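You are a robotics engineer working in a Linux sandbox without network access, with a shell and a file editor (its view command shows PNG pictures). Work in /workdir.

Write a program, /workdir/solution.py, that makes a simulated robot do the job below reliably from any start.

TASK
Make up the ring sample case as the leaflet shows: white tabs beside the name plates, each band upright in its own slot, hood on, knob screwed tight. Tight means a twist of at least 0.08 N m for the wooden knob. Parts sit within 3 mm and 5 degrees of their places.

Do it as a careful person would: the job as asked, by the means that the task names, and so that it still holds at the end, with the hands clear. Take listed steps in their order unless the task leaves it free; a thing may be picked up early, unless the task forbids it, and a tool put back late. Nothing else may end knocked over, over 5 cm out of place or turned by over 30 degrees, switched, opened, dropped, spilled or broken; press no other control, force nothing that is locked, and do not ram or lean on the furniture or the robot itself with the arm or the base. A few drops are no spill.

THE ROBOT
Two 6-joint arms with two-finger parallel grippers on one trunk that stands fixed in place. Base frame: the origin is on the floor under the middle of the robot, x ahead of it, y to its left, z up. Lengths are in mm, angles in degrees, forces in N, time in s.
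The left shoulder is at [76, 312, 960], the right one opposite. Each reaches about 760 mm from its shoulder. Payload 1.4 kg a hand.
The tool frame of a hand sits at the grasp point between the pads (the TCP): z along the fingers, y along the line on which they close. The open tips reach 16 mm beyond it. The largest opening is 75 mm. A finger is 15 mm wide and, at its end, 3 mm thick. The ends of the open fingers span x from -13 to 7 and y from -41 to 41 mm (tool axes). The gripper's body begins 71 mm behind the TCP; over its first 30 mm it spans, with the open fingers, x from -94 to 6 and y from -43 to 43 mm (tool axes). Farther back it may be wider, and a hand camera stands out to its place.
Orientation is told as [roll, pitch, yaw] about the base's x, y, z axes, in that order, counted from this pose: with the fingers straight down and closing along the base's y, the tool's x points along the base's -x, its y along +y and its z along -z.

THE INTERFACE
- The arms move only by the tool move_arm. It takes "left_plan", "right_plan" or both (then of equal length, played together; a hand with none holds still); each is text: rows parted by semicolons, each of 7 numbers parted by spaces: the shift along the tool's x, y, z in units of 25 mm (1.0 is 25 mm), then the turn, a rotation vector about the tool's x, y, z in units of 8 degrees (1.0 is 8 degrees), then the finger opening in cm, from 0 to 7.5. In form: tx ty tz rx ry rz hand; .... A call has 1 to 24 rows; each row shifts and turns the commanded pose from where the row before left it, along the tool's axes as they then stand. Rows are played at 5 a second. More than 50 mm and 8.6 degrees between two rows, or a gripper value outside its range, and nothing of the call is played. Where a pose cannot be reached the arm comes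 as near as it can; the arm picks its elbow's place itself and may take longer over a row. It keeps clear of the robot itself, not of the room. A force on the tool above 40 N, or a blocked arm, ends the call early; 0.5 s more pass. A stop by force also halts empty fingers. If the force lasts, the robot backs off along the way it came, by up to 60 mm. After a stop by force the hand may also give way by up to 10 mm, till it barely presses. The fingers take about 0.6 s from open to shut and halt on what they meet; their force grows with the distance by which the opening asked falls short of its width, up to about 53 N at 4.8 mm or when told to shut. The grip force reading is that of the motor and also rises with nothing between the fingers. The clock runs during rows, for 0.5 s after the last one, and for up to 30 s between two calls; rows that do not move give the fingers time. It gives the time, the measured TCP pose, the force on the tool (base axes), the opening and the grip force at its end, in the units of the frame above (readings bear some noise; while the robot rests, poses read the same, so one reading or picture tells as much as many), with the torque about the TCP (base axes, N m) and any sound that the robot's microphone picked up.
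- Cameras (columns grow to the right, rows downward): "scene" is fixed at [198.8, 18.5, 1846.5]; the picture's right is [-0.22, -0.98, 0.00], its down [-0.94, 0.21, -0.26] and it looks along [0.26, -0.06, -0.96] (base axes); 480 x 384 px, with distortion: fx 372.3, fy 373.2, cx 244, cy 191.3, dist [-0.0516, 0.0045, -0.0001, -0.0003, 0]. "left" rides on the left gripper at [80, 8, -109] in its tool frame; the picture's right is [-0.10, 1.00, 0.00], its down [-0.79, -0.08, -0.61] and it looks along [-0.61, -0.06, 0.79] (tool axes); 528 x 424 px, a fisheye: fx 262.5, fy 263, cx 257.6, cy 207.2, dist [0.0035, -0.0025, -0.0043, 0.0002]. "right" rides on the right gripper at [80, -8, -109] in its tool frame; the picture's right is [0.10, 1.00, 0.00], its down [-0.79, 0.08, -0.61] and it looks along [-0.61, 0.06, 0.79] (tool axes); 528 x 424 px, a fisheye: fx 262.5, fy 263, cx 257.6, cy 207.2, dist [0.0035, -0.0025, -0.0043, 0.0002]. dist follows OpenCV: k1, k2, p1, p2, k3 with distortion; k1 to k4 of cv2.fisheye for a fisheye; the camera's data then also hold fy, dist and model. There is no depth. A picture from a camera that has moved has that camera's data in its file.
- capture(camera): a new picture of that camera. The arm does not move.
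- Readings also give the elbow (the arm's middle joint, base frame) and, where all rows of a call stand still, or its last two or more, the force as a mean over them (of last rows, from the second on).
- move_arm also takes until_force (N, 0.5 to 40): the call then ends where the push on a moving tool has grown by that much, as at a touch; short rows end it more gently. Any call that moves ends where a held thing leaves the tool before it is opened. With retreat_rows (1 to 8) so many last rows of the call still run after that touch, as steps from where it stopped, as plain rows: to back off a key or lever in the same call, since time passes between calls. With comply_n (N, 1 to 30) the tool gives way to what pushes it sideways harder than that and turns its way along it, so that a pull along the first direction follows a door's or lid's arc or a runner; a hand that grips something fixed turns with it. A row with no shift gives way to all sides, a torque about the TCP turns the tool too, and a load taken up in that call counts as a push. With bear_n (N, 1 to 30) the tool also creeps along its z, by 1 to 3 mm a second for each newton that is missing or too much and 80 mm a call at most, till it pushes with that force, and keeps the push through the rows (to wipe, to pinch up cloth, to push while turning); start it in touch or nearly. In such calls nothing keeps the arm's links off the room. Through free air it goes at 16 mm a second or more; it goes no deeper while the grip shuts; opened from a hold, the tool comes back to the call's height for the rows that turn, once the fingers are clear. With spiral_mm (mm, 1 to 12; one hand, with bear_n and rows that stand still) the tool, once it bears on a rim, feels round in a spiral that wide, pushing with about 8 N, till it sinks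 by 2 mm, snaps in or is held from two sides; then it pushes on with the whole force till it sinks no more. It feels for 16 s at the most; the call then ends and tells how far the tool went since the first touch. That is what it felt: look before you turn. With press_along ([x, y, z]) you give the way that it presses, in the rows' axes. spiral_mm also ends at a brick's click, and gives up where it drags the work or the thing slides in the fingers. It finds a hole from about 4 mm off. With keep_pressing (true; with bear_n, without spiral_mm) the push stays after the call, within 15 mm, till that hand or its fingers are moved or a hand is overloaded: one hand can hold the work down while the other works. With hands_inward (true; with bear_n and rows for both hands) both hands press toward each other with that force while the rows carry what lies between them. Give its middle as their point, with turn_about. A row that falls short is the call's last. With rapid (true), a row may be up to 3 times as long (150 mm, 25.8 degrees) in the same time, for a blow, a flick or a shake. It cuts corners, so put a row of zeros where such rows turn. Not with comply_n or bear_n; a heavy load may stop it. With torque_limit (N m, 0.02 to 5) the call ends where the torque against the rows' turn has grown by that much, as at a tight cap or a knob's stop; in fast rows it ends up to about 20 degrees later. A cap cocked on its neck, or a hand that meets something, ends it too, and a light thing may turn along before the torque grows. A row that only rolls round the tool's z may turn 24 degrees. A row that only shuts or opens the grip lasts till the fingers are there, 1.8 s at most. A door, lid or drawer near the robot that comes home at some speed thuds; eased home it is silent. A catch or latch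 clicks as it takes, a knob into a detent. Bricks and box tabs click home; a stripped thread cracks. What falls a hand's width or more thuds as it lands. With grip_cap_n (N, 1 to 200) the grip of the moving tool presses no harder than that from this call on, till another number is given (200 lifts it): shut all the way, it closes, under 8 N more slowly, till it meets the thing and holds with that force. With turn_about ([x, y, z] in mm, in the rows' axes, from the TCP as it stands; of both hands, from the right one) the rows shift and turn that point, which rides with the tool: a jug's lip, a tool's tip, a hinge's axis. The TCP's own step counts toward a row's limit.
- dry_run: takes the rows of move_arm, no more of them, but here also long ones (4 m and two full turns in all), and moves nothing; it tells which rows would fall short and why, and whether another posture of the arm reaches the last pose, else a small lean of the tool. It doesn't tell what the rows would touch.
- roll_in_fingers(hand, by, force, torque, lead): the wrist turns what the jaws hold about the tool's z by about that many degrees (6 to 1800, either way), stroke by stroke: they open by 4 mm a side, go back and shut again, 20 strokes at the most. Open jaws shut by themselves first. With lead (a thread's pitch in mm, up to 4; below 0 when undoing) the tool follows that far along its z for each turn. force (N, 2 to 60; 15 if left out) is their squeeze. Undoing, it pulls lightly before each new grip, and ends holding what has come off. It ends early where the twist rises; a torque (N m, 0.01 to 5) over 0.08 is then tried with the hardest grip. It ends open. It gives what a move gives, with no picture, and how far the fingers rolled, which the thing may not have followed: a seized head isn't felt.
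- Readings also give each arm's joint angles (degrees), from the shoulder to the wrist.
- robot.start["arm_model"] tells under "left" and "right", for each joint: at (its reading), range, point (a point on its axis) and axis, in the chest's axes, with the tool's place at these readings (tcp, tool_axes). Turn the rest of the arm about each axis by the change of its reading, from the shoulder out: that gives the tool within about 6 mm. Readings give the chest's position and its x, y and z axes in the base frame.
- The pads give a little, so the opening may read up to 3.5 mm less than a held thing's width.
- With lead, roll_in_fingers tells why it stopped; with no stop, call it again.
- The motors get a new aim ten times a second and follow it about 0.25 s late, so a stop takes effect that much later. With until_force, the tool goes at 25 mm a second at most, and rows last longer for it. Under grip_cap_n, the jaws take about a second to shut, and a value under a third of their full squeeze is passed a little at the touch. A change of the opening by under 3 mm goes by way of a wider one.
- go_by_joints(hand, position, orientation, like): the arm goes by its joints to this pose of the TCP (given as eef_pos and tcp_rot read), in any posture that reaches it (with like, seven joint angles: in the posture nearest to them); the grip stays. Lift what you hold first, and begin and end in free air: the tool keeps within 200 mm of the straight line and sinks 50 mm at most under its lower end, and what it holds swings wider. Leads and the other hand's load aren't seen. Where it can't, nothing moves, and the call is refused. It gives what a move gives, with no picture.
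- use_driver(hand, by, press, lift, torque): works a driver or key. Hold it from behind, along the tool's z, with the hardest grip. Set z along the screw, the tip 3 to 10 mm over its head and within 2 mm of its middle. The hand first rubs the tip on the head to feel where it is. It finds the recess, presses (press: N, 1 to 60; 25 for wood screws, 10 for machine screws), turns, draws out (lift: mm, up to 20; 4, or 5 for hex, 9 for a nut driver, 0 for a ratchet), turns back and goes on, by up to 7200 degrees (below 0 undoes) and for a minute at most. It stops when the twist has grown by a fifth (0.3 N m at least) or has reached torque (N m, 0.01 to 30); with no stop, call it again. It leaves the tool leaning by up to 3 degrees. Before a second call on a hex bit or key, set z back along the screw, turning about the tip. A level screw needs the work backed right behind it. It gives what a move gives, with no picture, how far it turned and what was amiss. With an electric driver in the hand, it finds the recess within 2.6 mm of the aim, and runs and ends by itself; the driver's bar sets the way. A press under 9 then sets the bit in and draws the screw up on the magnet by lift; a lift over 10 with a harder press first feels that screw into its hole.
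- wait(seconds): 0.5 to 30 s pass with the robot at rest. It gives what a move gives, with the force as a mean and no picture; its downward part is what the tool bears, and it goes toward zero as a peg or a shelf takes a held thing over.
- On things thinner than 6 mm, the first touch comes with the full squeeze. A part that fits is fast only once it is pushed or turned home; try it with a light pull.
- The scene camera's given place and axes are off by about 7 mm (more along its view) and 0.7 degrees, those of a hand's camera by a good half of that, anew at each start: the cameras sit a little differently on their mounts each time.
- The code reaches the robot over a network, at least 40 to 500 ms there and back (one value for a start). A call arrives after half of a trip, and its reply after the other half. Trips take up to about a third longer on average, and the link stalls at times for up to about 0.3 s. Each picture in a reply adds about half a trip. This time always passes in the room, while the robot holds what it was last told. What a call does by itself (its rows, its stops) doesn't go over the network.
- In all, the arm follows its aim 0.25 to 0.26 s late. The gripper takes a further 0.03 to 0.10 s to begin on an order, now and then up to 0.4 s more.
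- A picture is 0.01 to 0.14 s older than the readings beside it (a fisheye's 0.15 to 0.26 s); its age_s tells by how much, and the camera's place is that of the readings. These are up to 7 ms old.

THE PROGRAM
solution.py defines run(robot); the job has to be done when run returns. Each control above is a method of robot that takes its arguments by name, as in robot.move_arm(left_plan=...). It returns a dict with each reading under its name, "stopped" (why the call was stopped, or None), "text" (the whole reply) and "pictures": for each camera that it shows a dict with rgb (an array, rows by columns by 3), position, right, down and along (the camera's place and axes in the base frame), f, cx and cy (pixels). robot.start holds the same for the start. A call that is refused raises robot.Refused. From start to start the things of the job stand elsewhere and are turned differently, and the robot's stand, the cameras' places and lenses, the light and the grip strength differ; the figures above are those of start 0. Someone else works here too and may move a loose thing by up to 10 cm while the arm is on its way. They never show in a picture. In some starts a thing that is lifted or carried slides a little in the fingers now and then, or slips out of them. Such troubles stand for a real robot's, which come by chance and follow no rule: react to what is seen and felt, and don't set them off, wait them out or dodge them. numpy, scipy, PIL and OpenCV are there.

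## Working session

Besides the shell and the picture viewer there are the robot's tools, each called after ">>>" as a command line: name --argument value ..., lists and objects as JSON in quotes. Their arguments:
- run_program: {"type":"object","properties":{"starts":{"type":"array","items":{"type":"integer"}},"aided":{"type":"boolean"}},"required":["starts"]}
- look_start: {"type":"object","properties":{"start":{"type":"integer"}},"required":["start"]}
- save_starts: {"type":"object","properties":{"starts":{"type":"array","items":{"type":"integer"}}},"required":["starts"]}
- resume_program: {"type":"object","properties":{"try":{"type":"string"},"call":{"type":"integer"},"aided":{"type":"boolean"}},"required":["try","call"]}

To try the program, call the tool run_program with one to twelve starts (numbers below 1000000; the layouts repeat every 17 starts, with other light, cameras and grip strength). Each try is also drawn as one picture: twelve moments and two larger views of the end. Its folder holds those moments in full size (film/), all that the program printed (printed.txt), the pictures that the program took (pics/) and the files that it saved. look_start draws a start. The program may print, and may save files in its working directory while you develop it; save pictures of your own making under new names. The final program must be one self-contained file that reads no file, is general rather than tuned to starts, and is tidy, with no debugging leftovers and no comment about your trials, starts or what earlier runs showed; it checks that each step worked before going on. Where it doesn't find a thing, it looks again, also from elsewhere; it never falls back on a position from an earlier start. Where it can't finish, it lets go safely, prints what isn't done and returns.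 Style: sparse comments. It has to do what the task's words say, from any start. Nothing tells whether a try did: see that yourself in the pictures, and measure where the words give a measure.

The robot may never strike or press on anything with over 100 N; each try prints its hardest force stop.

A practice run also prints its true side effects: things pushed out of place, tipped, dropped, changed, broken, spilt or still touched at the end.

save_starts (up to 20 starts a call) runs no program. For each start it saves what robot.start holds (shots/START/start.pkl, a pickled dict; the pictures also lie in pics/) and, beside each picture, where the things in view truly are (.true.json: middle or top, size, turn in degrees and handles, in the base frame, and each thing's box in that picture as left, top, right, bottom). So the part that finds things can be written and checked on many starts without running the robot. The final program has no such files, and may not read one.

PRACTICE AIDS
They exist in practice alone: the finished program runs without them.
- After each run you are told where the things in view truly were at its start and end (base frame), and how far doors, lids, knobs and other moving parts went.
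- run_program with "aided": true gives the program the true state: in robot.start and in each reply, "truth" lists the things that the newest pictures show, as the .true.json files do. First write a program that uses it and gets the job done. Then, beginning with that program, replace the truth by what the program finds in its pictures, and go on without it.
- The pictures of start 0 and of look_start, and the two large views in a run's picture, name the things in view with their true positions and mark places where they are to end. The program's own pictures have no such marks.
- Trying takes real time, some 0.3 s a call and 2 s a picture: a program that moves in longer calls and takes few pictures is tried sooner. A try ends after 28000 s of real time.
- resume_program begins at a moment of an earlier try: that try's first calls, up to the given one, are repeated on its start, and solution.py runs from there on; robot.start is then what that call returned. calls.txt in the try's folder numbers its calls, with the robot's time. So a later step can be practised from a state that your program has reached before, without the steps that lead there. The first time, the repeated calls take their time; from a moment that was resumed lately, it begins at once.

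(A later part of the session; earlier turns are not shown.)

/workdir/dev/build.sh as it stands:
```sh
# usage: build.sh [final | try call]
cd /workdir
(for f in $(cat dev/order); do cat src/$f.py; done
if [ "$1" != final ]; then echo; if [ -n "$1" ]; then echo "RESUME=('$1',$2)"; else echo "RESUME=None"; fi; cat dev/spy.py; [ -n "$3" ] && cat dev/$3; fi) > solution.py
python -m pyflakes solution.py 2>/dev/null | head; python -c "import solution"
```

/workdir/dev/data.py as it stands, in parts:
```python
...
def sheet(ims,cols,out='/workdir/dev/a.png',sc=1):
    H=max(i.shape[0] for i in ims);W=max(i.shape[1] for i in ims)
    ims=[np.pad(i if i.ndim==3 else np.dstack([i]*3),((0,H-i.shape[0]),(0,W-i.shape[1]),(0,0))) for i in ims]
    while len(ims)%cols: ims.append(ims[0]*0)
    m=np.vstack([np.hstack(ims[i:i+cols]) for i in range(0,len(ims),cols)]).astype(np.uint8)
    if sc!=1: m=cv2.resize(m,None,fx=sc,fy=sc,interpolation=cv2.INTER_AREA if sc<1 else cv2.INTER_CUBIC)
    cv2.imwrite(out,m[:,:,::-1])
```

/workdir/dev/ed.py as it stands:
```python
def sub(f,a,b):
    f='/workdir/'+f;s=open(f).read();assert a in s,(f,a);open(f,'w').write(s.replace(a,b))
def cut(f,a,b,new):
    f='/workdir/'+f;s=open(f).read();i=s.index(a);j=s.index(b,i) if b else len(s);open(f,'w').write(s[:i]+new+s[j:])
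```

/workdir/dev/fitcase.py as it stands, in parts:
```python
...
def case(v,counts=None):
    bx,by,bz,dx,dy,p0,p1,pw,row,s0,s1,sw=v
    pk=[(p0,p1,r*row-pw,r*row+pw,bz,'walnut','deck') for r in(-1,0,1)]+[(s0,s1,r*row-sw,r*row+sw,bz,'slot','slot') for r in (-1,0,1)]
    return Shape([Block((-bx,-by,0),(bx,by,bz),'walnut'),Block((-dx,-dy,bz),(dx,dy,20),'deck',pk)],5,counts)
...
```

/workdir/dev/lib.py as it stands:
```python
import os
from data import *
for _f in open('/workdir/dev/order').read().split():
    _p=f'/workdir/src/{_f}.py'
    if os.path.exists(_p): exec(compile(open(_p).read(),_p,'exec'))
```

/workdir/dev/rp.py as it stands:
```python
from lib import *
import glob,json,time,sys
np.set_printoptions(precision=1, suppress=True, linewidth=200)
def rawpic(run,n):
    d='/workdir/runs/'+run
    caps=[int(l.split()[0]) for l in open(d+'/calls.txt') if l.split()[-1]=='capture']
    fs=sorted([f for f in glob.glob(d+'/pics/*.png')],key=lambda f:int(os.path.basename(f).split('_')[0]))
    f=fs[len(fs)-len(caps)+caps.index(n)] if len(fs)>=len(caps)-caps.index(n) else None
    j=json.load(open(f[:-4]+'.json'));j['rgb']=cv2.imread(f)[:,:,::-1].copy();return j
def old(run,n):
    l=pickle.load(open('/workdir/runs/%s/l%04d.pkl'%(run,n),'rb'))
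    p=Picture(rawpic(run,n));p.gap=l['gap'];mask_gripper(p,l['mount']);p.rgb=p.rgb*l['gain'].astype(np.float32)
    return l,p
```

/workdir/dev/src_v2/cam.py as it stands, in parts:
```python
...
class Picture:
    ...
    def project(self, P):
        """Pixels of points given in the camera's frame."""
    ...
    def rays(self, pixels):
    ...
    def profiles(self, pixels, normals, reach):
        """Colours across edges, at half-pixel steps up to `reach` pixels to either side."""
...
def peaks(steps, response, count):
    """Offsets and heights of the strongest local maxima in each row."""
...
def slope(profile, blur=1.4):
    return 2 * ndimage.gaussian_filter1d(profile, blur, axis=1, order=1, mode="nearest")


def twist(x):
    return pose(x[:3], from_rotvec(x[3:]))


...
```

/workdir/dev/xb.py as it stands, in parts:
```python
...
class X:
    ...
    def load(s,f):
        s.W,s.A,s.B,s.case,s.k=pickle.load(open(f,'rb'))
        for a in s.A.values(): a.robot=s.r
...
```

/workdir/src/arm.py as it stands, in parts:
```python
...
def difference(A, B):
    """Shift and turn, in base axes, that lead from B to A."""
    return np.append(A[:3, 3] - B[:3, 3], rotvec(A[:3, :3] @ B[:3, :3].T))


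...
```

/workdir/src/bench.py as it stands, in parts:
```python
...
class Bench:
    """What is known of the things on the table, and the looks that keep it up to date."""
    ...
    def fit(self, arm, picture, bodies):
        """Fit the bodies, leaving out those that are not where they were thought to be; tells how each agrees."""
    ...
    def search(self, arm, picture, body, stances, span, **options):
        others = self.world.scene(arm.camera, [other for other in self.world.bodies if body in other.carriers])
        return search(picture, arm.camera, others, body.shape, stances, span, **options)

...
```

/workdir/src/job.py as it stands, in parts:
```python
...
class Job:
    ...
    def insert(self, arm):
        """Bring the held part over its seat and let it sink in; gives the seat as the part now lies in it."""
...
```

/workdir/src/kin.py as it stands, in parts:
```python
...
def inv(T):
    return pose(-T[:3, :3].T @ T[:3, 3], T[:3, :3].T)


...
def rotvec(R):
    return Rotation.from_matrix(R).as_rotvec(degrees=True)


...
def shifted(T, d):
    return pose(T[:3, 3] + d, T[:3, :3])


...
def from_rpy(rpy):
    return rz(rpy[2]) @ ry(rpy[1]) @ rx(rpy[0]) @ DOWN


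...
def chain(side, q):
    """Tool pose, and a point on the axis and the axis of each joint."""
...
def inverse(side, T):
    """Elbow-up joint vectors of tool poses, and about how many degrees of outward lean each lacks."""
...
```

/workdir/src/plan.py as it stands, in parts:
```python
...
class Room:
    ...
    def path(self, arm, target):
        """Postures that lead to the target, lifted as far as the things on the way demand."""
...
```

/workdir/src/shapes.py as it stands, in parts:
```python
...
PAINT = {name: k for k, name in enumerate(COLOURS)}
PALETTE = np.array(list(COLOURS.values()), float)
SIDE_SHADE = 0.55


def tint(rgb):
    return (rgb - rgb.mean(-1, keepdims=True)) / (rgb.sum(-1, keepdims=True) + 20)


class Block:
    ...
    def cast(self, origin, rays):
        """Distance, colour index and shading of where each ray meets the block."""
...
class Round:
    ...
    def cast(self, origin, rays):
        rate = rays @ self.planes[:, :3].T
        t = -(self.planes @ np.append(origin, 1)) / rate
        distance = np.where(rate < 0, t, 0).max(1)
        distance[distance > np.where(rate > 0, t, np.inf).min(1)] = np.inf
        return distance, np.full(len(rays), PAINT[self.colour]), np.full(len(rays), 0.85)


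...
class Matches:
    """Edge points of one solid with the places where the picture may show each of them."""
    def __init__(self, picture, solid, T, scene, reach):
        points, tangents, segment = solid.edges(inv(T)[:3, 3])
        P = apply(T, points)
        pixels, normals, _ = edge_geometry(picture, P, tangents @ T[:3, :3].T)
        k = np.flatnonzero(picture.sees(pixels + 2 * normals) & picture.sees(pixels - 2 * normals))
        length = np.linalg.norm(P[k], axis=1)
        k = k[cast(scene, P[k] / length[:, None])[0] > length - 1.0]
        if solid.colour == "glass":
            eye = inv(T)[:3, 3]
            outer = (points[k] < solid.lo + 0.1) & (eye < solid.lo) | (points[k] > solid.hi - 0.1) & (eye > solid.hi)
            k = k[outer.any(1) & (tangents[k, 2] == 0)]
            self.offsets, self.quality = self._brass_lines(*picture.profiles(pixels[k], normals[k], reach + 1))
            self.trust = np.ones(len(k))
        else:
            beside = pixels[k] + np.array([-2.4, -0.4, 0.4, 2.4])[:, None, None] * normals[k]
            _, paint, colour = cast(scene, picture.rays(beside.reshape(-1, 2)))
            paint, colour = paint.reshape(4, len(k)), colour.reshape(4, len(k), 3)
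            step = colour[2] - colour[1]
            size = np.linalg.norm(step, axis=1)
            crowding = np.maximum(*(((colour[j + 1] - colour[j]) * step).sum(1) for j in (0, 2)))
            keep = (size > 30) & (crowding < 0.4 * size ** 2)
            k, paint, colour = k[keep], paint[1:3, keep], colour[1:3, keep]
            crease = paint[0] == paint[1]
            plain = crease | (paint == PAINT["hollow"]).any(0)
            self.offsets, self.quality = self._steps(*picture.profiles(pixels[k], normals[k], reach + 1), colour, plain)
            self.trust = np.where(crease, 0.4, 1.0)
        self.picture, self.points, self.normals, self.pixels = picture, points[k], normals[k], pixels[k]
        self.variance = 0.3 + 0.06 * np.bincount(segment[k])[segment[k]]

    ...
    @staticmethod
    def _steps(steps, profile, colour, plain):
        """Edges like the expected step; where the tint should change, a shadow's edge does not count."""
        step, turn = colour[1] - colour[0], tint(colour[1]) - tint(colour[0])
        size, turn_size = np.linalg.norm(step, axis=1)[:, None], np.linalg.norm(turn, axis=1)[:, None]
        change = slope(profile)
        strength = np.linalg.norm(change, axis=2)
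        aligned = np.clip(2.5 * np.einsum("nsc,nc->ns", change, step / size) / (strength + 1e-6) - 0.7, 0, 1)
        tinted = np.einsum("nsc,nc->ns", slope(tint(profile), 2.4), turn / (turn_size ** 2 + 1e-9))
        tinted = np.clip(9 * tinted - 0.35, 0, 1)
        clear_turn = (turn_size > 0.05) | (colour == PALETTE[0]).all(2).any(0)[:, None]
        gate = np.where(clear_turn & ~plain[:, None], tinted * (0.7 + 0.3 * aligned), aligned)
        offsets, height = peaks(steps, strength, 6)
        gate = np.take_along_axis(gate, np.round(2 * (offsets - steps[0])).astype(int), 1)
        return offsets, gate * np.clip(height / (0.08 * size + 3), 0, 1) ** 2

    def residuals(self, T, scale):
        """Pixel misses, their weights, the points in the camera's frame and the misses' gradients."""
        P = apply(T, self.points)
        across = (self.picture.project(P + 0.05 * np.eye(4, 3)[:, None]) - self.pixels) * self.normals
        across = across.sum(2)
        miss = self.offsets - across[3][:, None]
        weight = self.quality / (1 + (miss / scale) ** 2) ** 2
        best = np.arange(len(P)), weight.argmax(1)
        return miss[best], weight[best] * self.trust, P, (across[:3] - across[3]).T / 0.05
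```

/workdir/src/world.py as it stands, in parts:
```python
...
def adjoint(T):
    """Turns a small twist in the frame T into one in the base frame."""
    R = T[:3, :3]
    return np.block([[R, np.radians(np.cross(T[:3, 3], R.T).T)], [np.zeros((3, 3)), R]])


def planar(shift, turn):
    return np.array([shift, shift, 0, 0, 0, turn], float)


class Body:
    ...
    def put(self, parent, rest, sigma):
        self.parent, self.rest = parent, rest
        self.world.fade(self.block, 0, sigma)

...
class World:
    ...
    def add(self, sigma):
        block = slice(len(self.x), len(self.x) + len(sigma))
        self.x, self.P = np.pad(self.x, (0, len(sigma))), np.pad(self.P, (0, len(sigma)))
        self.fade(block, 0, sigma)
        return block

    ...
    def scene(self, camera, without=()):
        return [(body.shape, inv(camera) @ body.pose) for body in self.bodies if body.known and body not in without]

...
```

```bash
cd /workdir; python - <<'E'
import sys; sys.path.insert(0,'dev')
from ed import *
sub('src/shapes.py','SIDE_SHADE = 0.55\n','SIDE_SHADE = 0.55\nHAZE, THROUGH_GLASS = np.array([66.0, 74, 68]), 0.22\n')
sub('src/shapes.py','''            self.offsets, self.quality = self._steps(*picture.profiles(pixels[k], normals[k], reach + 1), colour, plain)
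''','''            veiled = cast(scene, picture.rays(pixels[k]), through_glass=False)[1] == PAINT["glass"]
            self.offsets, self.quality = self._steps(*picture.profiles(pixels[k], normals[k], reach + 1), colour, plain, veiled)
''')
cut('src/shapes.py','    def _steps(','    def residuals','''    def _steps(steps, profile, colour, plain, veiled):
        """Edges like the expected step; where the tint should change, a shadow's edge does not count."""
        clear_turn = (np.linalg.norm(tint(colour[1]) - tint(colour[0]), axis=1) > 0.05) | (colour == PALETTE[0]).all(2).any(0)
        colour = np.where(veiled[:, None], HAZE + THROUGH_GLASS * colour, colour)
        step, turn = colour[1] - colour[0], tint(colour[1]) - tint(colour[0])
        size, turn_size = np.linalg.norm(step, axis=1)[:, None], np.linalg.norm(turn, axis=1)[:, None]
        change = slope(profile)
        strength = np.linalg.norm(change, axis=2)
        aligned = np.clip(2.5 * np.einsum("nsc,nc->ns", change, step / size) / (strength + 1e-6) - 0.7, 0, 1)
        tinted = np.einsum("nsc,nc->ns", slope(tint(profile), 2.4), turn / (turn_size ** 2 + 1e-9))
        tinted = np.clip(9 * tinted - 0.35, 0, 1)
        gate = np.where((clear_turn & ~plain)[:, None], tinted * (0.7 + 0.3 * aligned), aligned)
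        offsets, height = peaks(steps, strength, 6)
        gate = np.take_along_axis(gate, np.round(2 * (offsets - steps[0])).astype(int), 1)
        return offsets, gate * np.clip(height / (0.08 * size + np.where(veiled, 0.7, 3)[:, None]), 0, 1) ** 2

''')
E
cat >> dev/rp.py <<'E'
class Stub:
    known=True;held=None
    def __init__(s,W,l,p):
        s.world=W;s.mount=l['mount'];s.T=l['camera']@inv(s.mount);s.b=W.add([2,2,2,.6,.6,.6]);s.p=p;s.gap=l['gap']
    pose=property(lambda s:s.T@twist(s.world.x[s.b]))
    camera=property(lambda s:s.pose@s.mount)
    def sensitivity(s):
        S=np.zeros((6,len(s.world.x)));S[:,s.b]=adjoint(s.pose);return S
    def capture(s): return s.p
    def prepare(s,p): return p
def oldstate(run,n):
    l,p=old(run,n);b=Bench();a=Stub(b.world,l,p)
    for x in b.world.bodies:
        if x.name not in l['poses']: continue
        T=l['poses'][x.name]
        if x.name==l['held']: x.put(a,inv(a.pose)@T,[1,.3,1,1,1,1]);a.held=x
        elif isinstance(x,Part) and x.holder.known and np.linalg.norm((x.holder.pose@x.seat-T)[:3,3])<8: x.put(x.holder,inv(x.holder.pose)@T,[.2]*6)
        else: x.put(None,T,planar(1,.5))
    return b,a,p
def overlay(W,a,p,bodies,sc=2):
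    im=np.clip(cv2.resize(p.rgb,None,fx=sc,fy=sc,interpolation=cv2.INTER_CUBIC),0,255);cam=a.camera;S=W.scene(cam)
    for b in bodies:
        for so in b.shape.solids:
            T=inv(cam)@b.pose;m=Matches(p,so,T,S,3);r,w,P,J=m.residuals(T,1.2)
            for x,ww in zip(p.project(P),w/m.trust): cv2.circle(im,(int((x[0]+.5)*sc),int((x[1]+.5)*sc)),1,(0,255,255) if ww>.3 else (255,0,0),-1)
    return im
E
cat > dev/g2.py <<'E'
from rp import *
ims=[]
for run,n in [('018_start36',505),('018_start36',511),('018_start39',517),('018_start38',583),('018_start38',589),('018_start38',586)]:
    b,a,p=oldstate(run,n);B=[b.case,*b.bars.values(),b.hood]
    v=b.world.fit(a,p,B);print(n,{k.name:round(float(x),2) for k,x in v.items()},b.world.x[a.b],difference(b.hood.pose,b.case.pose))
    ims.append(overlay(b.world,a,p,B))
sheet(ims[:4],2,sc=.75)
E
cd dev; python g2.py
```

```text
505 {'base': 0.45, 'green bar': 0.41, 'red bar': 0.57, 'blue bar': 0.47, 'hood': 0.83} [-1.1  1.6 -0.7  0.1  0.2 -0. ] [ -0.   -3.1  29.1   0.7   1.6 179.9]
511 {'base': 0.49, 'green bar': 0.42, 'red bar': 0.56, 'blue bar': 0.44, 'hood': 0.86} [-1.   0.8 -0.   0.2  0.2  0.1] [  -1.5    0.3   27.8   -0.8   -1.4 -179.3]
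517 {'base': 0.32, 'green bar': 0.18, 'red bar': 0.42, 'blue bar': 0.24, 'hood': 0.81} [-0.2  0.6 -0.3 -0.   0.   0.2] [-0.4 -5.  26.1 -1.1  0.8 -0.3]
583 {'base': 0.59, 'green bar': 0.54, 'red bar': 0.65, 'blue bar': 0.75, 'hood': 0.84} [-1.1 -0.8 -1.  -0.1  0.4 -0. ] [ -1.   -1.4  28.7   0.2   1.1 179.5]
589 {'base': 0.46, 'green bar': 0.43, 'red bar': 0.67, 'blue bar': 0.69, 'hood': 0.86} [-1.3 -0.7 -0.9 -0.2  0.5  0. ] [ -4.   -2.   24.5   1.1   0.5 179.3]
586 {'base': 0.7, 'green bar': 0.34, 'red bar': 0.44, 'blue bar': 0.37, 'hood': 0.9} [-0.8  0.3  0.4  0.1  0.3 -0.1] [  5.    9.4  60.6  -1.  -13.5  82.7]
```

View /workdir/dev/a.png

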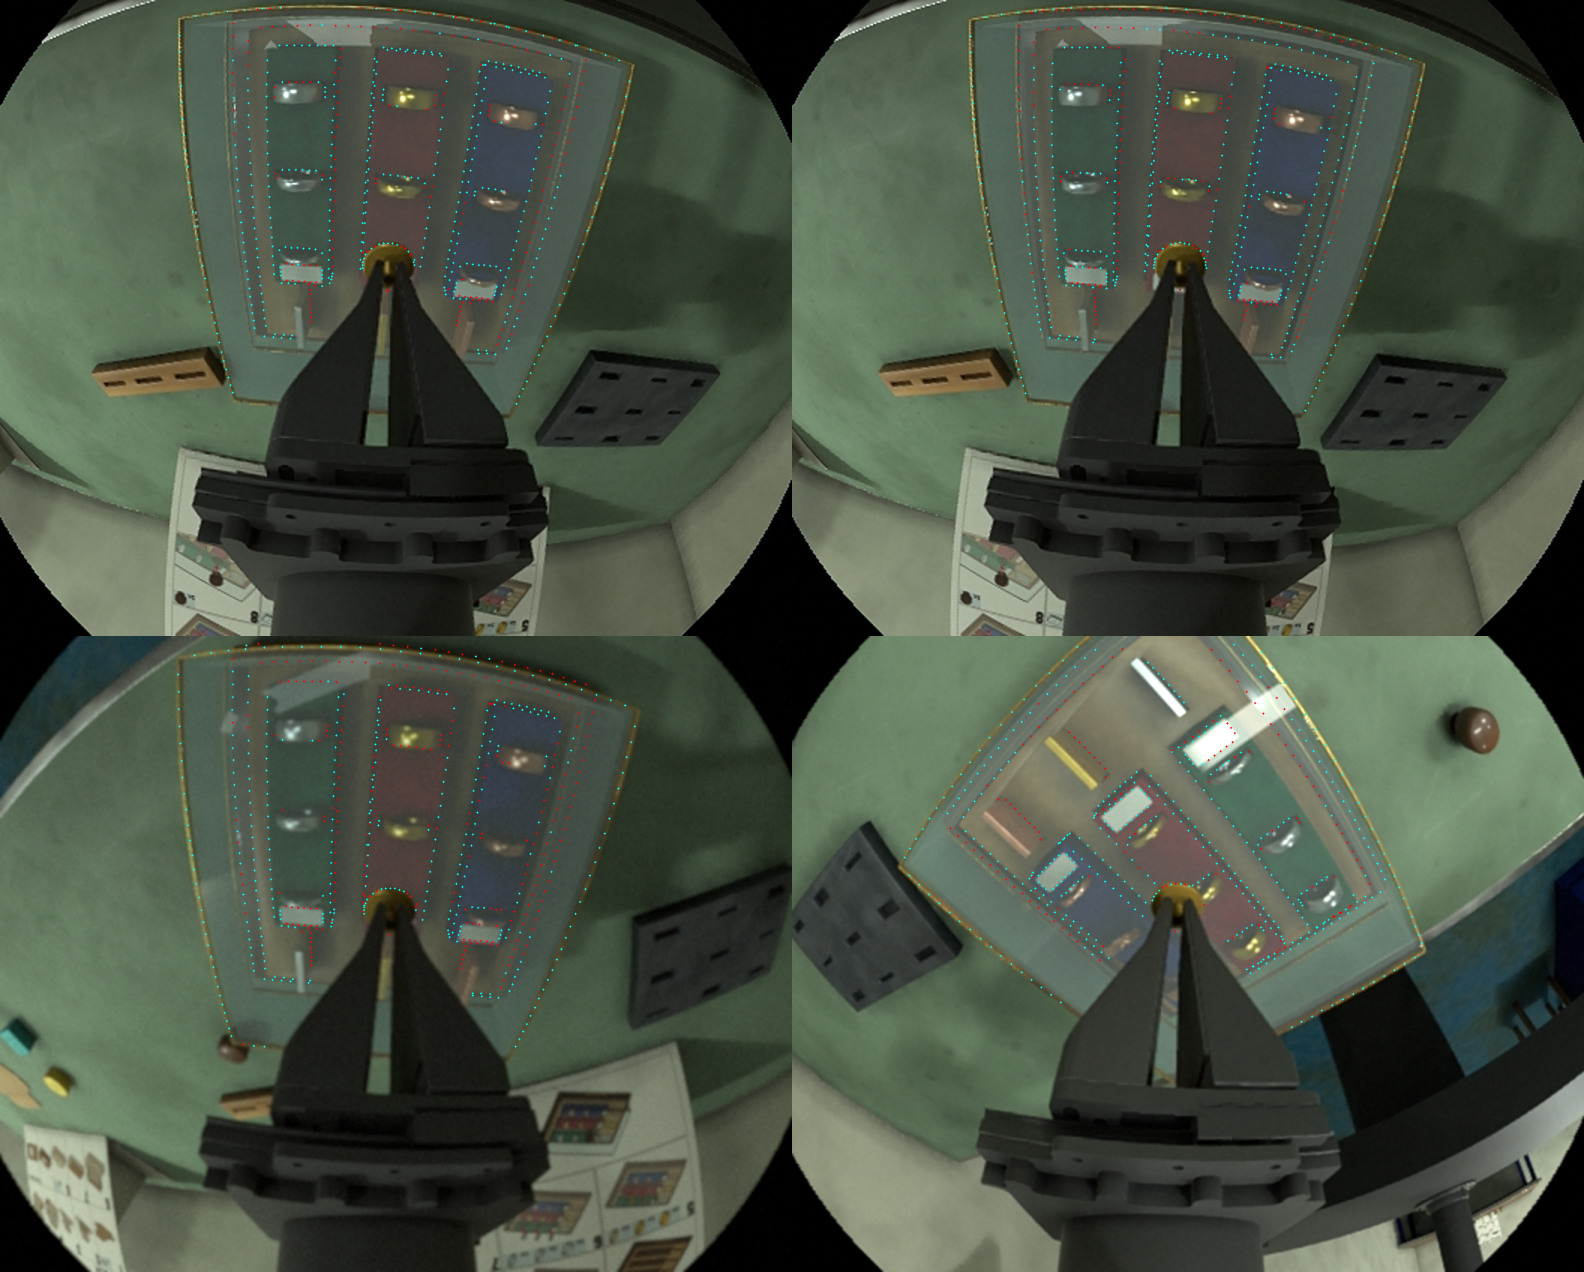

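```bash
cd /workdir/dev; cat > g2.py <<'E'
import rp,lib
from rp import *
for tg in (.22,.15,.1):
  lib.THROUGH_GLASS=tg;print(tg)
  for run,n in [('018_start36',505),('018_start39',517),('018_start38',583)]:
    o=[]
    for d in ([0,0,0],[3,-2,1],[-3,3,-2],[22,-20,0]):
        b,a,p=oldstate(run,n);B=[b.case,*b.bars.values(),b.hood];a.T=shifted(a.T,d)
        v=b.world.fit(a,p,B);o.append('%s %s'%([round(float(x),2) for k,x in v.items()][:4],difference(b.hood.pose,b.case.pose)[:3]))
    print(n,*o)
E
python g2.py
```

```text
0.22
505 [0.45, 0.41, 0.57, 0.47] [-0.  -3.1 29.1] [0.45, 0.42, 0.57, 0.47] [-0.  -3.1 29.1] [0.46, 0.42, 0.57, 0.47] [-0.  -3.1 29. ] [0.09, 0.12, 0.05, 0.05] [ 22.7 -27.3  22.6]
517 [0.32, 0.18, 0.42, 0.24] [-0.4 -5.  26.1] [0.32, 0.14, 0.42, 0.15] [ 0.  -5.2 26.1] [0.31, 0.21, 0.38, 0.28] [-0.5 -4.9 26. ] [0.06, 0.07, 0.13, 0.09] [ 17.3 -25.1  25. ]
583 [0.59, 0.54, 0.65, 0.75] [-1.  -1.4 28.7] [0.59, 0.54, 0.65, 0.76] [-1.  -1.5 28.7] [0.58, 0.54, 0.66, 0.75] [-1.  -1.4 28.6] [0.13, 0.09, 0.04, 0.05] [ 16.8 -27.3  32.6]
0.15
505 [0.48, 0.45, 0.6, 0.5] [-0.  -3.1 29. ] [0.48, 0.45, 0.6, 0.5] [-0.  -3.2 29.1] [0.48, 0.45, 0.59, 0.5] [-0.  -3.1 28.9] [0.06, 0.13, 0.05, 0.06] [ 22.8 -25.5  20.1]
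517 [0.35, 0.25, 0.42, 0.28] [-0.4 -5.1 26. ] [0.36, 0.2, 0.44, 0.19] [-0.1 -5.2 26. ] [0.35, 0.27, 0.39, 0.3] [-0.5 -5.  26. ] [0.11, 0.1, 0.15, 0.11] [ 17.5 -25.   27.2]
583 [0.61, 0.56, 0.67, 0.8] [-1.  -1.4 28.6] [0.62, 0.56, 0.66, 0.79] [-1.  -1.5 28.6] [0.6, 0.56, 0.68, 0.79] [-1.1 -1.4 28.7] [0.15, 0.11, 0.04, 0.06] [ 17.9 -27.4  33.7]
0.1
505 [0.5, 0.48, 0.61, 0.53] [-0.  -3.2 29. ] [0.5, 0.48, 0.61, 0.52] [-0.  -3.2 29. ] [0.5, 0.46, 0.61, 0.52] [-0.1 -3.1 28.9] [0.08, 0.13, 0.06, 0.08] [ 22.4 -23.6  25.4]
517 [0.38, 0.29, 0.42, 0.32] [-0.4 -5.1 26.1] [0.39, 0.23, 0.44, 0.22] [-0.1 -5.2 26. ] [0.37, 0.31, 0.39, 0.31] [-0.5 -5.  26. ] [0.16, 0.15, 0.14, 0.14] [ 18.8 -22.6  26.3]
583 [0.62, 0.58, 0.67, 0.8] [-1.  -1.4 28.5] [0.62, 0.58, 0.68, 0.79] [-1.  -1.4 28.6] [0.61, 0.58, 0.68, 0.81] [-1.1 -1.4 28.6] [0.12, 0.06, 0.05, 0.09] [ 19.9 -26.8  30.2]
```

```bash
cd /workdir; sed -i 's/68\]), 0.22/68]), 0.12/' src/shapes.py; cat > dev/x_probe.py <<'E'
def run(robot):
    st=robot.start;T0=pose(st['left_eef_pos'],from_rpy(st['left_tcp_rot']));out=[]
    for y in (0,150,280,400):
      for yaw in range(-120,121,30):
        for pitch in (-30,0,30):
          for z in (765,810):
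            az=np.degrees(np.arctan2(y-300,140));R=from_rpy([0,pitch,az+yaw])
            Ts=[pose([330,y,900],from_rpy([0,0,az/2+yaw/2]))]+[pose([290-8*k,y,z],R) for k in range(23)]
            rows=[];A=T0
            for T in Ts:
                s=inv(A)@T;A=T;rows.append(" ".join("%.5f"%v for v in (*s[:3,3]/25,*rotvec(s[:3,:3])/8,5.0)))
            try: t=robot.dry_run(left_plan=';'.join(rows))['text']
            except robot.Refused as e: t='REF '+str(e)
            out.append((y,yaw,pitch,z,Ts,t))
    pickle.dump(out,open('probe.pkl','wb'))
E
sh dev/build.sh "" "" x_probe.py
```

```text
(no output)
```

>>> run_program --starts '[41]' --aided true

```text
start 41: the program ran to its end; ended at 65 s after 216 calls; force stops 0; side effects: none; picture: runs/019_start41/film.png
truly, at the start (base frame, mm): wooden case base middle [306.0, 49.0, 750.0], turned -102.0 degrees; blue velvet bar middle [275.0, 284.0, 750.0], turned -106.0 degrees; rose gold name plate middle [501.0, -269.0, 760.0], turned -74.0 degrees; narrow rose gold band middle [381.0, 268.0, 756.0], turned -80.0 degrees; medium rose gold band middle [454.0, 340.0, 756.0], turned -80.0 degrees; wide rose gold band middle [432.0, 219.0, 756.0], turned -80.0 degrees; red velvet bar middle [198.0, 277.0, 750.0], turned 83.0 degrees; yellow gold name plate middle [473.0, -177.0, 760.0], turned -74.0 degrees; medium yellow gold band middle [422.0, 276.0, 756.0], turned -80.0 degrees; wide yellow gold band middle [371.0, 326.0, 756.0], turned -80.0 degrees; green velvet bar middle [248.0, 389.0, 750.0], turned 3.0 degrees; white gold name plate middle [487.0, -223.0, 760.0], turned -74.0 degrees; narrow white gold band middle [412.0, 333.0, 756.0], turned -80.0 degrees; medium white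 gold band middle [391.0, 211.0, 756.0], turned -80.0 degrees; wide white gold band middle [464.0, 283.0, 756.0], turned -80.0 degrees; clear hood middle [278.0, -222.0, 768.0], turned -75.0 degrees
truly, at the end (base frame, mm): wooden case base middle [306.0, 49.0, 750.0], turned -102.0 degrees; blue velvet bar middle [275.0, 284.0, 750.0], turned -106.0 degrees; rose gold name plate middle [501.0, -269.0, 760.0], turned -74.0 degrees; narrow rose gold band middle [381.0, 268.0, 756.0], turned -80.0 degrees; medium rose gold band middle [454.0, 340.0, 756.0], turned -80.0 degrees; wide rose gold band middle [432.0, 219.0, 756.0], turned -80.0 degrees; red velvet bar middle [198.0, 277.0, 750.0], turned 83.0 degrees; yellow gold name plate middle [473.0, -177.0, 760.0], turned -74.0 degrees; medium yellow gold band middle [422.0, 276.0, 756.0], turned -80.0 degrees; wide yellow gold band middle [371.0, 326.0, 756.0], turned -80.0 degrees; green velvet bar middle [248.0, 389.0, 750.0], turned 3.0 degrees; white gold name plate middle [487.0, -223.0, 760.0], turned -74.0 degrees; narrow white gold band middle [412.0, 333.0, 756.0], turned -80.0 degrees; medium white gold band middle [391.0, 211.0, 756.0], turned -80.0 degrees; wide white gold band middle [464.0, 283.0, 756.0], turned -80.0 degrees; clear hood middle [278.0, -222.0, 768.0], turned -75.0 degrees
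```

```bash
cd /workdir/dev; cat > g3.py <<'E'
from rp import *
import re
O=pickle.load(open('../runs/019_start41/probe.pkl','rb'))
print(O[130][-1][:700])
tab={}
for y,yaw,pitch,z,Ts,t in O:
    m=re.search(r'row (\d+): ([^;]*)',t)
    r=int(m.group(1)) if m else 25
    tab.setdefault((y,pitch,z),[]).append('%d%s'%(290-8*(r-2),'' if not m else 'B' if 'body' in m.group(2) else '?'))
for k,v in tab.items(): print(k,*v)
print(set(x for o in O for x in re.findall(r'row \d+: ([^;]*)',o[-1])))
E
python g3.py
```

```text
left hand would fall short: row 16, 17, 18, 19, 20, 21, 22, 23, 24 (row 16: the arm would meet the robot's body; short by 10.0 mm and 0.0 degrees; no clear posture reaches the last pose from here)
(0, -30, 765) 298? 298? 298? 298? 298? 298? 298? 298? 290?
(0, -30, 810) 298? 298? 298? 298? 298? 298? 298? 298? 290?
(0, 0, 765) 298? 298? 298? 298? 298? 298? 298? 298? 290?
(0, 0, 810) 298? 298? 298? 298? 298? 298? 298? 298? 290?
(0, 30, 765) 298? 298? 298? 298? 298? 298? 298? 298? 194B
(0, 30, 810) 298? 298? 298? 298? 298? 298? 298? 298? 202B
(150, -30, 765) 290? 234B 234B 226B 258B 290B 290B 282B 282?
(150, -30, 810) 290? 210B 218B 226B 250B 282B 282B 266B 282?
(150, 0, 765) 290? 266B 242B 218B 210B 186B 178B 202B 218B
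(150, 0, 810) 290? 258B 242B 218B 202B 178B 178B 202B 218B
(150, 30, 765) 290B 266B 242B 218B 186B 162B 162B 186B 210B
(150, 30, 810) 290B 282B 250B 210B 194B 178B 178B 194B 210B
(280, -30, 765) 290? 226B 226B 274B 290B 290B 266B 226B 290?
(280, -30, 810) 290? 218B 226B 266B 290B 282B 250B 226B 290?
(280, 0, 765) 266B 234B 218B 202B 194B 194B 210B 218B 250B
(280, 0, 810) 250B 226B 210B 194B 218B 194B 210B 218B 242B
(280, 30, 765) 258B 234B 210B 178B 154B 170B 194B 218B 250B
(280, 30, 810) 274B 234B 210B 194B 178B 186B 202B 218B 258B
(400, -30, 765) 290? 226B 218B 290B 290B 234B 226B 234B 290?
(400, -30, 810) 290? 226B 218B 290B 266B 226B 218B 218B 290?
(400, 0, 765) 218B 210B 186B 170B 186B 218B 226B 258B 290?
(400, 0, 810) 218B 210B 186B 162B 186B 218B 218B 250B 290?
(400, 30, 765) 218B 194B 170B 146B 146B 202B 226B 258B 282B
(400, 30, 810) 218B 202B 186B 170B 194B 202B 226B 258B 282B
{'joint 6 at its end (1 is at the shoulder)', 'the arm would meet the other arm', "the arm would meet the robot's body"}
```

```bash
cd /workdir/dev; cat > g3.py <<'E'
from rp import *
import re
O=pickle.load(open('../runs/019_start41/probe.pkl','rb'))
C=[];K=[]
for y,yaw,pitch,z,Ts,t in O:
    m=re.search(r'row (\d+): ([^;]*)',t)
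    if m and 'body' in m.group(2) and int(m.group(1))>2: C.append(shifted(Ts[int(m.group(1))-1],[4,0,0]));K.append((y,yaw,pitch,z))
C=np.array(C);Q=inverse('left',C)[0];P3=np.array([chain('left',q)[1][3] for q in Q])
def dist(p,P):
    a=np.hypot(np.maximum(P[...,0]-p[0],0),np.maximum(np.abs(P[...,2]-p[1])-abs(p[2]),0))
    b=np.sqrt((P[...,0]-p[3])**2+(P[...,1]-300)**2+np.maximum(np.abs(P[...,2]-p[4])-abs(p[5]),0)**2)-p[6]
    return np.stack([a,b])
def model(p):
    S=np.array([[80,8,-110,p[7]],[p[8],p[9],p[10],p[11]],[p[8],-p[9],p[10],p[11]],[-44,0,p[12],p[13]]])
    P=np.einsum('nij,kj->nki',C[:,:3,:3],S[:,:3])+C[:,None,:3,3]
    P=np.concatenate([P,P3[:,None]],1)
    return (dist(p,P)-np.append(S[:,3],p[14])).transpose(1,0,2).reshape(len(C),-1)
best=None;rng=np.random.default_rng(0)
p0=np.array([100,860,30,60,950,50,60,35,-44,45,-90,60,-150,55,45.])
for i in range(150):
    r=optimize.least_squares(lambda p:np.append(model(p).min(1),(p-p0)*.02),p0+rng.normal(size=15)*25,loss='soft_l1',f_scale=3,max_nfev=60)
    if best is None or r.cost<best.cost: best=r
print(best.x,best.cost);M=model(best.x);print(np.percentile(M.min(1),[0,5,25,50,75,95,100]),np.bincount(M.argmin(1)))
for k,m,q in zip(K,M,Q):
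    if abs(m.min())>9: print(k,m.min().round(),m.argmin(),q)
E
python g3.py
```

```text
[ 194.1  881.2   64.1   60.   950.    50.    60.     0.   -41.9   70.7  -84.3    0.  -150.     0.    14.9] 3.781181678466579
[-0. -0. -0. -0. -0.  0.  0.] [72 26 35  4  1]
```

```bash
cd /workdir/dev; python - <<'E'
from ed import *
sub('dev/g3.py',"loss='soft_l1'","bounds=(lo,np.inf),loss='soft_l1'")
sub('dev/g3.py',"p0+rng.normal(size=15)*25","np.maximum(p0+rng.normal(size=15)*25,lo+1)")
sub('dev/g3.py',"for i in range(150)","lo=np.full(15,-1e4);lo[[7,11,13,14]]=20\nfor i in range(150)")
E
python g3.py
```

```text
[ 178.1  841.1    3.9   56.1  817.7 -129.2   55.9   20.    10.5   33.3  -54.2   20.   -65.4   54.5   45. ] 720.1422937538357
[-14.3 -10.6  -2.    0.    1.5   5.5  11.9] [14 34 35 53  0  2]
(280, -120, 0, 765) 11.0 3 [ -16.6    8.7  153.8   17.5   -0.  -111.5]
(280, -60, -30, 810) -10.0 2 [  8.1 -14.2 159.3  27.1 -29.1 -74.2]
(280, 0, 0, 765) -12.0 5 [ -8.2   7.4 155.5  17.1  -0.    0.1]
(280, 0, 0, 810) 12.0 5 [ -7.3   0.9 146.3  32.7  -0.   -0.9]
(400, -90, -30, 810) -12.0 2 [ 43.5   0.4 147.   37.2 -29.7 -99.2]
(400, -60, -30, 810) -13.0 2 [ 44.4 -11.3 157.5  22.  -27.8 -66. ]
(400, -30, 0, 765) -14.0 3 [ 33.5   8.4 154.2  17.4  -0.  -27.9]
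(400, -30, 0, 810) -11.0 3 [ 34.8  -4.6 151.6  33.   -0.  -29.3]
(400, 30, -30, 810) -11.0 1 [ 21.3 -16.  161.9  11.6  20.4  40.1]
(400, 60, 30, 810) -9.0 3 [ 54.3  27.2 127.1  49.2 -19.2  37.2]
(400, 90, 30, 810) -12.0 3 [ 56.5  19.1 139.1  33.5 -27.8  66.1]
(400, 120, 30, 810) -11.0 3 [ 52.4   6.7 156.3   9.5 -29.1 105.1]
```

```bash
cd /workdir/dev; cat > g3.py <<'E'
from rp import *
import re
O=pickle.load(open('../runs/019_start41/probe.pkl','rb'))
C=[];K=[]
for y,yaw,pitch,z,Ts,t in O:
    m=re.search(r'row (\d+): ([^;]*)',t)
    if m and 'body' in m.group(2) and int(m.group(1))>2: C.append(shifted(Ts[int(m.group(1))-1],[4,0,0]));K.append((y,yaw,pitch,z))
C=np.array(C);Q=inverse('left',C)[0]
def model(p):
    X0,zl,zh,m,a0,a1,b,z0,z1,rw,q2=p
    S=np.array([[x,y,z,0] for x in (a0,a1) for y in (-b,b) for z in np.linspace(z0,z1,5)]+[[-44,0,-166,rw]])
    P=np.einsum('nij,kj->nki',C[:,:3,:3],S[:,:3])+C[:,None,:3,3]
    o=np.stack([P[...,0]-X0,np.maximum(zl-P[...,2],P[...,2]-zh)])
    d=np.linalg.norm(np.maximum(o,0),axis=0)+np.minimum(o.max(0),0)-m-S[:,3]
    return np.hstack([d,4*(q2-Q[:,2:3])])
best=None;rng=np.random.default_rng(0)
p0=np.array([130,830,900,25,-94,6,63,-71,-130,40,165.])
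for i in range(100):
    r=optimize.least_squares(lambda p:np.append(model(p).min(1),(p-p0)*.03),p0+rng.normal(size=len(p0))*15,loss='soft_l1',f_scale=2,max_nfev=60)
    if best is None or r.cost<best.cost: best=r
print(best.x,best.cost);M=model(best.x);print(np.percentile(M.min(1),[0,5,25,50,75,95,100]),np.bincount(M.argmin(1)))
for k,m,q,c in zip(K,M,Q,C):
    if abs(m.min())>9: print(k,c[0,3],m.min().round(),m.argmin(),q)
E
python g3.py
```

```text
[ 220.9  855.8  866.     0.1 -105.    15.    73.4  -56.1 -125.4   20.7  165.2] 4.229420072708837
[-0.  -0.  -0.  -0.   0.   0.   0.1] [14  0  8  0  2 10  0  6  0  0 23 10  9 10  3 13  9  2  9  2  8]
```

```bash
cd /workdir/dev; python - <<'E'
from ed import *
sub('dev/g3.py',"X0,zl,zh,m,a0,a1,b,z0,z1,rw,q2=p","X0,zl,zh,m,a0,a1,b,z0,z1,rw,q2=p;m=max(m,10)")
E
python g3.py
```

```text
[ 218.4  871.8  870.8   10.   -64.1   19.    65.9  -70.8 -174.7    5.9  165.9] 5.634382505361928
[-0.  -0.  -0.  -0.   0.   0.   0.2] [10 19  0  0  0  9 19  0  0  0 23  6 19  0  0 12  0 14  0  0  7]
```

```bash
cd /workdir/dev; python - <<'E'
from ed import *
cut('dev/g3.py',"    o=np.stack","    return np.hstack","""    dz=np.maximum(np.maximum(zl-P[...,2],P[...,2]-zh),0)
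    d=P[...,0]-X0-S[:,3]+dz**2/m/2
""")
sub('dev/g3.py','[130,830','[155,830')
E
python g3.py
```

```text
[182.3 809.8 841.3  10.  -69.8  -5.3  42.4 -21.9 -74.3  39.3 158.5] 1308.6942168500148
[-32.  -12.9  -3.4   0.    3.3   9.4  57.1] [ 8  0  4  0  7  6  0  3  0  5 20  2 15  2  2 20  2 18  1  3  0 20]
(150, -90, -30, 765) 238.0 -9.0 0 [ -29.5   19.5  138.7   31.7  -28.5 -110. ]
(150, 30, -30, 810) 286.0 32.0 21 [-36.8  -0.1 150.4   1.2   9.8  17.3]
(150, 60, -30, 810) 286.0 57.0 21 [-41.3   4.2 144.2  13.   24.   50.4]
(150, 90, -30, 765) 286.0 51.0 19 [-43.1  20.3 137.   20.5  29.9  85.5]
(150, 90, -30, 810) 270.0 49.0 16 [-45.6  10.  136.2  33.1  30.   88.4]
(280, -120, 0, 765) 270.0 11.0 2 [ -16.6    8.7  153.8   17.5   -0.  -111.5]
(280, -60, -30, 765) 230.0 -23.0 21 [  8.1   0.2 164.2   7.9 -29.1 -74.2]
(280, -30, -30, 765) 278.0 -17.0 21 [  2.5   3.9 162.7 -10.4 -19.  -36.6]
(280, 0, 0, 765) 198.0 12.0 21 [ -8.2   7.4 155.5  17.1  -0.    0.1]
(280, 0, 0, 810) 222.0 39.0 10 [ -7.3   0.9 146.3  32.7  -0.   -0.9]
(280, 0, 30, 810) 182.0 9.0 10 [ -8.7  25.1 132.2  52.7  -0.3   0.5]
(280, 60, -30, 810) 254.0 9.0 21 [-18.4  -9.5 156.2  22.3  28.1  67.6]
(400, -60, -30, 765) 222.0 -15.0 21 [ 44.4   2.5 162.1   3.7 -27.8 -66. ]
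(400, -30, 0, 810) 166.0 -15.0 15 [ 34.8  -4.6 151.6  33.   -0.  -29.3]
(400, 0, 0, 765) 190.0 -13.0 17 [ 37.1  11.6 149.8  18.5  -0.   -1.6]
(400, 0, 0, 810) 190.0 -13.0 15 [ 37.1   1.1 146.2  32.7  -0.   -1.6]
(400, 0, 30, 765) 150.0 -32.0 17 [ 42.1  35.6 130.4  43.8   3.3  -5.7]
(400, 30, -30, 765) 238.0 -27.0 21 [ 20.3   1.5 165.1  -8.7  20.8  41.1]
(400, 30, -30, 810) 230.0 -14.0 21 [ 21.3 -16.  161.9  11.6  20.4  40.1]
(400, 60, 0, 810) 222.0 -9.0 5 [ 42.3   2.2 145.   32.8  -0.   53.2]
(400, 90, 30, 810) 262.0 -12.0 9 [ 56.5  19.1 139.1  33.5 -27.8  66.1]
```

```bash
cd /workdir/dev; python - <<'E'
from ed import *
cut('dev/g3.py',"def model","for i in range","""def model(p):
    X0,zl,zh,m,a0,a1,b,z0,z1,rw,rc,cx,cz,R,ztop=p
    S=np.array([[x,y,z,m] for x in (a0,a1) for y in (-b,b) for z in np.linspace(z0,z1,3)]+[[-44,0,-166,rw],[cx,8,cz,rc]])
    P=np.einsum('nij,kj->nki',C[:,:3,:3],S[:,:3])+C[:,None,:3,3]
    dz=np.maximum(np.maximum(zl-P[...,2],P[...,2]-zh),0)
    f=lambda r,d:np.sqrt(np.maximum(r*r-d*d,0)+1)-5*np.maximum(d-r,0)
    d=P[...,0]-X0-f(S[:,3],dz)
    e=P[...,0]-60-f(f(S[:,3],np.maximum(P[...,2]-ztop,0))+R,abs(P[...,1]-300))
    return np.hstack([d,e])
best=None;rng=np.random.default_rng(0)
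p0=np.array([140,810,850,15,-94,6,55,-71,-110,40,30,80,-110,40,980.])
""")
E
python g3.py
```

```text
[ 161.5  803.6  846.8   15.   -73.8   -4.1   47.8  -20.1  -70.7   42.5   15.6   89.1 -112.3   53.8 1004. ] 980.5901540715864
[-73.1 -11.   -2.6   0.    2.9   7.1  12.2] [ 8  4  7  6  3  6 19 19  3 19 20  2  1 17  0  0  0  0  0  0  0  0  0  0  0  0  0  4]
(150, -90, -30, 765) 238.0 -10.0 0 [ -29.5   19.5  138.7   31.7  -28.5 -110. ]
(280, -120, 0, 765) 270.0 10.0 1 [ -16.6    8.7  153.8   17.5   -0.  -111.5]
(280, -30, -30, 810) 270.0 10.0 13 [  2.6 -12.6 159.9   9.  -19.  -36.7]
(280, 0, 0, 765) 198.0 -18.0 27 [ -8.2   7.4 155.5  17.1  -0.    0.1]
(280, 0, 30, 810) 182.0 12.0 6 [ -8.7  25.1 132.2  52.7  -0.3   0.5]
(400, -90, -30, 765) 230.0 -18.0 13 [ 43.5  11.2 150.7  22.7 -29.7 -99.2]
(400, -60, -30, 765) 222.0 -73.0 13 [ 44.4   2.5 162.1   3.7 -27.8 -66. ]
(400, -60, -30, 810) 222.0 -57.0 13 [ 44.4 -11.3 157.5  22.  -27.8 -66. ]
(400, -30, 0, 810) 166.0 -11.0 9 [ 34.8  -4.6 151.6  33.   -0.  -29.3]
(400, 0, 0, 765) 190.0 -11.0 10 [ 37.1  11.6 149.8  18.5  -0.   -1.6]
(400, 0, 0, 810) 190.0 -11.0 9 [ 37.1   1.1 146.2  32.7  -0.   -1.6]
(400, 0, 30, 765) 150.0 -33.0 10 [ 42.1  35.6 130.4  43.8   3.3  -5.7]
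(400, 60, 0, 810) 222.0 -9.0 3 [ 42.3   2.2 145.   32.8  -0.   53.2]
(400, 90, 30, 810) 262.0 -11.0 5 [ 56.5  19.1 139.1  33.5 -27.8  66.1]
```

```bash
cd /workdir/dev; cat e10.py | head -60; echo ------; cat e11.py; ls ../runs | tail -22
```

```text
def follow(a,qs,F=(0,0,0),hold=2):
    qs=np.array(qs);v=np.gradient(qs,axis=0)
    aims=[a.leading(q,np.clip(d/.08,-1,1))+np.degrees(jacobian(a.side,q)[:3].T)@F/1000/STIFFNESS for q,d in zip(qs,v)]
    led=[m+d*[0,0,0,.6,.6,.6] for m,d in zip(aims,v)]
    a.play(a.between(a.aim,aims[0])+led[1:-1]+[aims[-1]]*hold)
    return aims[-1]

def main(x):
    x.load('/workdir/runs/014_start31/ck106.pkl');a=x.A['right']
    b=x.B['wooden knob'];H=x.B['clear hood'];z=a.pose[2,3]
    def tool(yaw,dz=0): return pose([*H.pose[:2,3],z+dz],rz(yaw)@DOWN)
    yaw=heading(a.pose@pose(R=DOWN));mid=np.degrees(np.arctan2(*(H.pose[:3,3]-SHOULDER[a.side])[1::-1]))
    for k in range(10):
        z=b.pose[2,3]+23
        ys=np.linspace(yaw,mid+98,30);yaw=ys[-1];follow(a,[a.joints_for(tool(y,4)) for y in ys]);x.look(a,'back')
        x.settle(a,tool(yaw),[.5,.5,1,.7,.7,2]);a.fingers(0,grip_cap_n=8);x.save()
        while yaw>mid-90:
            ys=yaw-4*np.arange(min(13,int((yaw-mid+98)/4)+1));qs=[a.joints_for(tool(y)) for y in ys];yaw=ys[-1]
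            follow(a,qs,[0,0,-1],4)
            print('turn',round(yaw),'lag',a.links-qs[-1],'miss',difference(a.pose,tool(yaw)),'F',a.reply[a.side+'_contact_force'],a.reply[a.side+'_moment'][2],a.gap,a.reply[a.side+'_finger_force'])
            z=a.pose[2,3]
        x.relax(a);a.fingers(60)
        b.put(H,pose([0,0,(inv(H.pose)@b.pose)[2,3]]),[.5,.5,3,0,0,0]);x.case.loosen(planar(2,3));x.look(a,'open',(16,8,4,3));print('knob',b.local[:3,3],x.case.pose[:2,3],heading(x.case.pose),x.tr('wooden case base'),x.tr('wooden knob'))
        x.save()
        if abs(wrap(x.tr('wooden case base')[2]+180))>15: break
------
def follow(a,qs,F=(0,0,0),hold=2,**kw):
    qs=np.array(qs);v=np.gradient(qs,axis=0)
    aims=[a.leading(q,np.clip(d/.08,-1,1))+np.degrees(jacobian(a.side,q)[:3].T)@F/1000/STIFFNESS for q,d in zip(qs,v)]
    led=[m+d*[0,0,0,.6,.6,.6] for m,d in zip(aims,v)]
    a.play(a.between(a.aim,aims[0])+led[1:-1]+[aims[-1]]*hold,**kw)
    return aims[-1]

def reset(x,a):
    T=forward(a.side,a.aim);a.read(x.r.go_by_joints(hand=a.side,position=T[:3,3].tolist(),orientation=to_rpy(T[:3,:3]).tolist(),like=a.reply[a.side+'_joint angles']))
def main(x):
    x.load('/workdir/runs/015_start31/ck52.pkl');a=x.A['right']
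    b=x.B['wooden knob'];H=x.B['clear hood'];z=a.pose[2,3]
    def tool(yaw,dz=0): return pose([*H.pose[:2,3],z+dz],rz(yaw)@DOWN)
    yaw=heading(a.pose@pose(R=DOWN));mid=np.degrees(np.arctan2(*(H.pose[:3,3]-SHOULDER[a.side])[1::-1]))
    x.go(a,tool(yaw,60));print(a.q-a.aim);t=a.reply['time'];reset(x,a);print(a.q-a.aim,a.reply['time']-t)
    x.go(a,tool(mid,60));print('miss',a.links-a.joints_for(tool(mid,60)))
    for pi,back in ((-25,0),(-45,0)):
        T=pose(b.middle,rz(mid+90)@ry(pi)@DOWN)@pose([10,0,-30-back])
        if a.joints_for(T) is None: continue
        x.go(a,T);print('miss',a.links-a.joints_for(T));x.look(a,'side',(12,6,3));pickle.dump((a.camera,b.pose,H.pose),open('side%d.pkl'%x.k,'wb'))
    x.go(a,tool(mid,60));yaw=mid
    for cap in (12,16,20,25,32,45,200):
        z=b.pose[2,3]+23;yaw=mid+20
        x.go(a,tool(yaw,4));x.look(a,'back')
        x.settle(a,tool(yaw),[.5,.5,1,.7,.7,2]);a.fingers(0,grip_cap_n=cap)
        ys=yaw-3*np.arange(10);qs=[a.joints_for(tool(y)) for y in ys];yaw=ys[-1]
        follow(a,qs,[0,0,0],4,**({'torque_limit':.12} if cap in (16,25) else {}))
        print('cap',cap,'lag',a.links-qs[-1],'F',a.reply[a.side+'_contact_force'],a.reply[a.side+'_moment'][2],a.gap,a.reply[a.side+'_finger_force'])
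        print([x.r.wait(seconds=.5)['right_moment'][2] for _ in range(5)])
        x.relax(a);a.fingers(60)
        x.case.loosen(planar(2,15));x.look(a,'open',(30,16,8,4,3));print('knob',b.local[:3,3],x.case.pose[:2,3],heading(x.case.pose),x.tr('wooden case base'))
        if abs(wrap(x.tr('wooden case base')[2]+180))>10: break
    x.go(a,shifted(a.pose,[0,0,80]));x.park('right')
    for rows,n in (('0.1049 0 0 0 0 0.1049 6;-0.0951 0 0 0 0 -0.0951 6',6),('0.10049 0 0 0 0 0 6;-0.09951 0 0 0 0 0 6',20),('0.1 0 0 0 0 0 6;-0.1 0 0 0 0 0 6',10),('0 0 0 0.10049 0 0 6;0 0 0 -0.09951 0 0 6',20)):
        for k in range(n+1):
            r=x.r.move_arm(right_plan=';'.join([rows]*12))
            if k in (0,n//2,n): print(k,r['right_eef_pos'],r['right_tcp_rot'])
006_start33
007_start17
007_start22
007_start25
008_start19
008_start21
008_start22
008_start25
009_start22
010_start22
011_start31
012_start31
013_start31
014_start31
015_start31
016_start31
017_start31
018_start36
018_start38
018_start39
018_start41
019_start41
```

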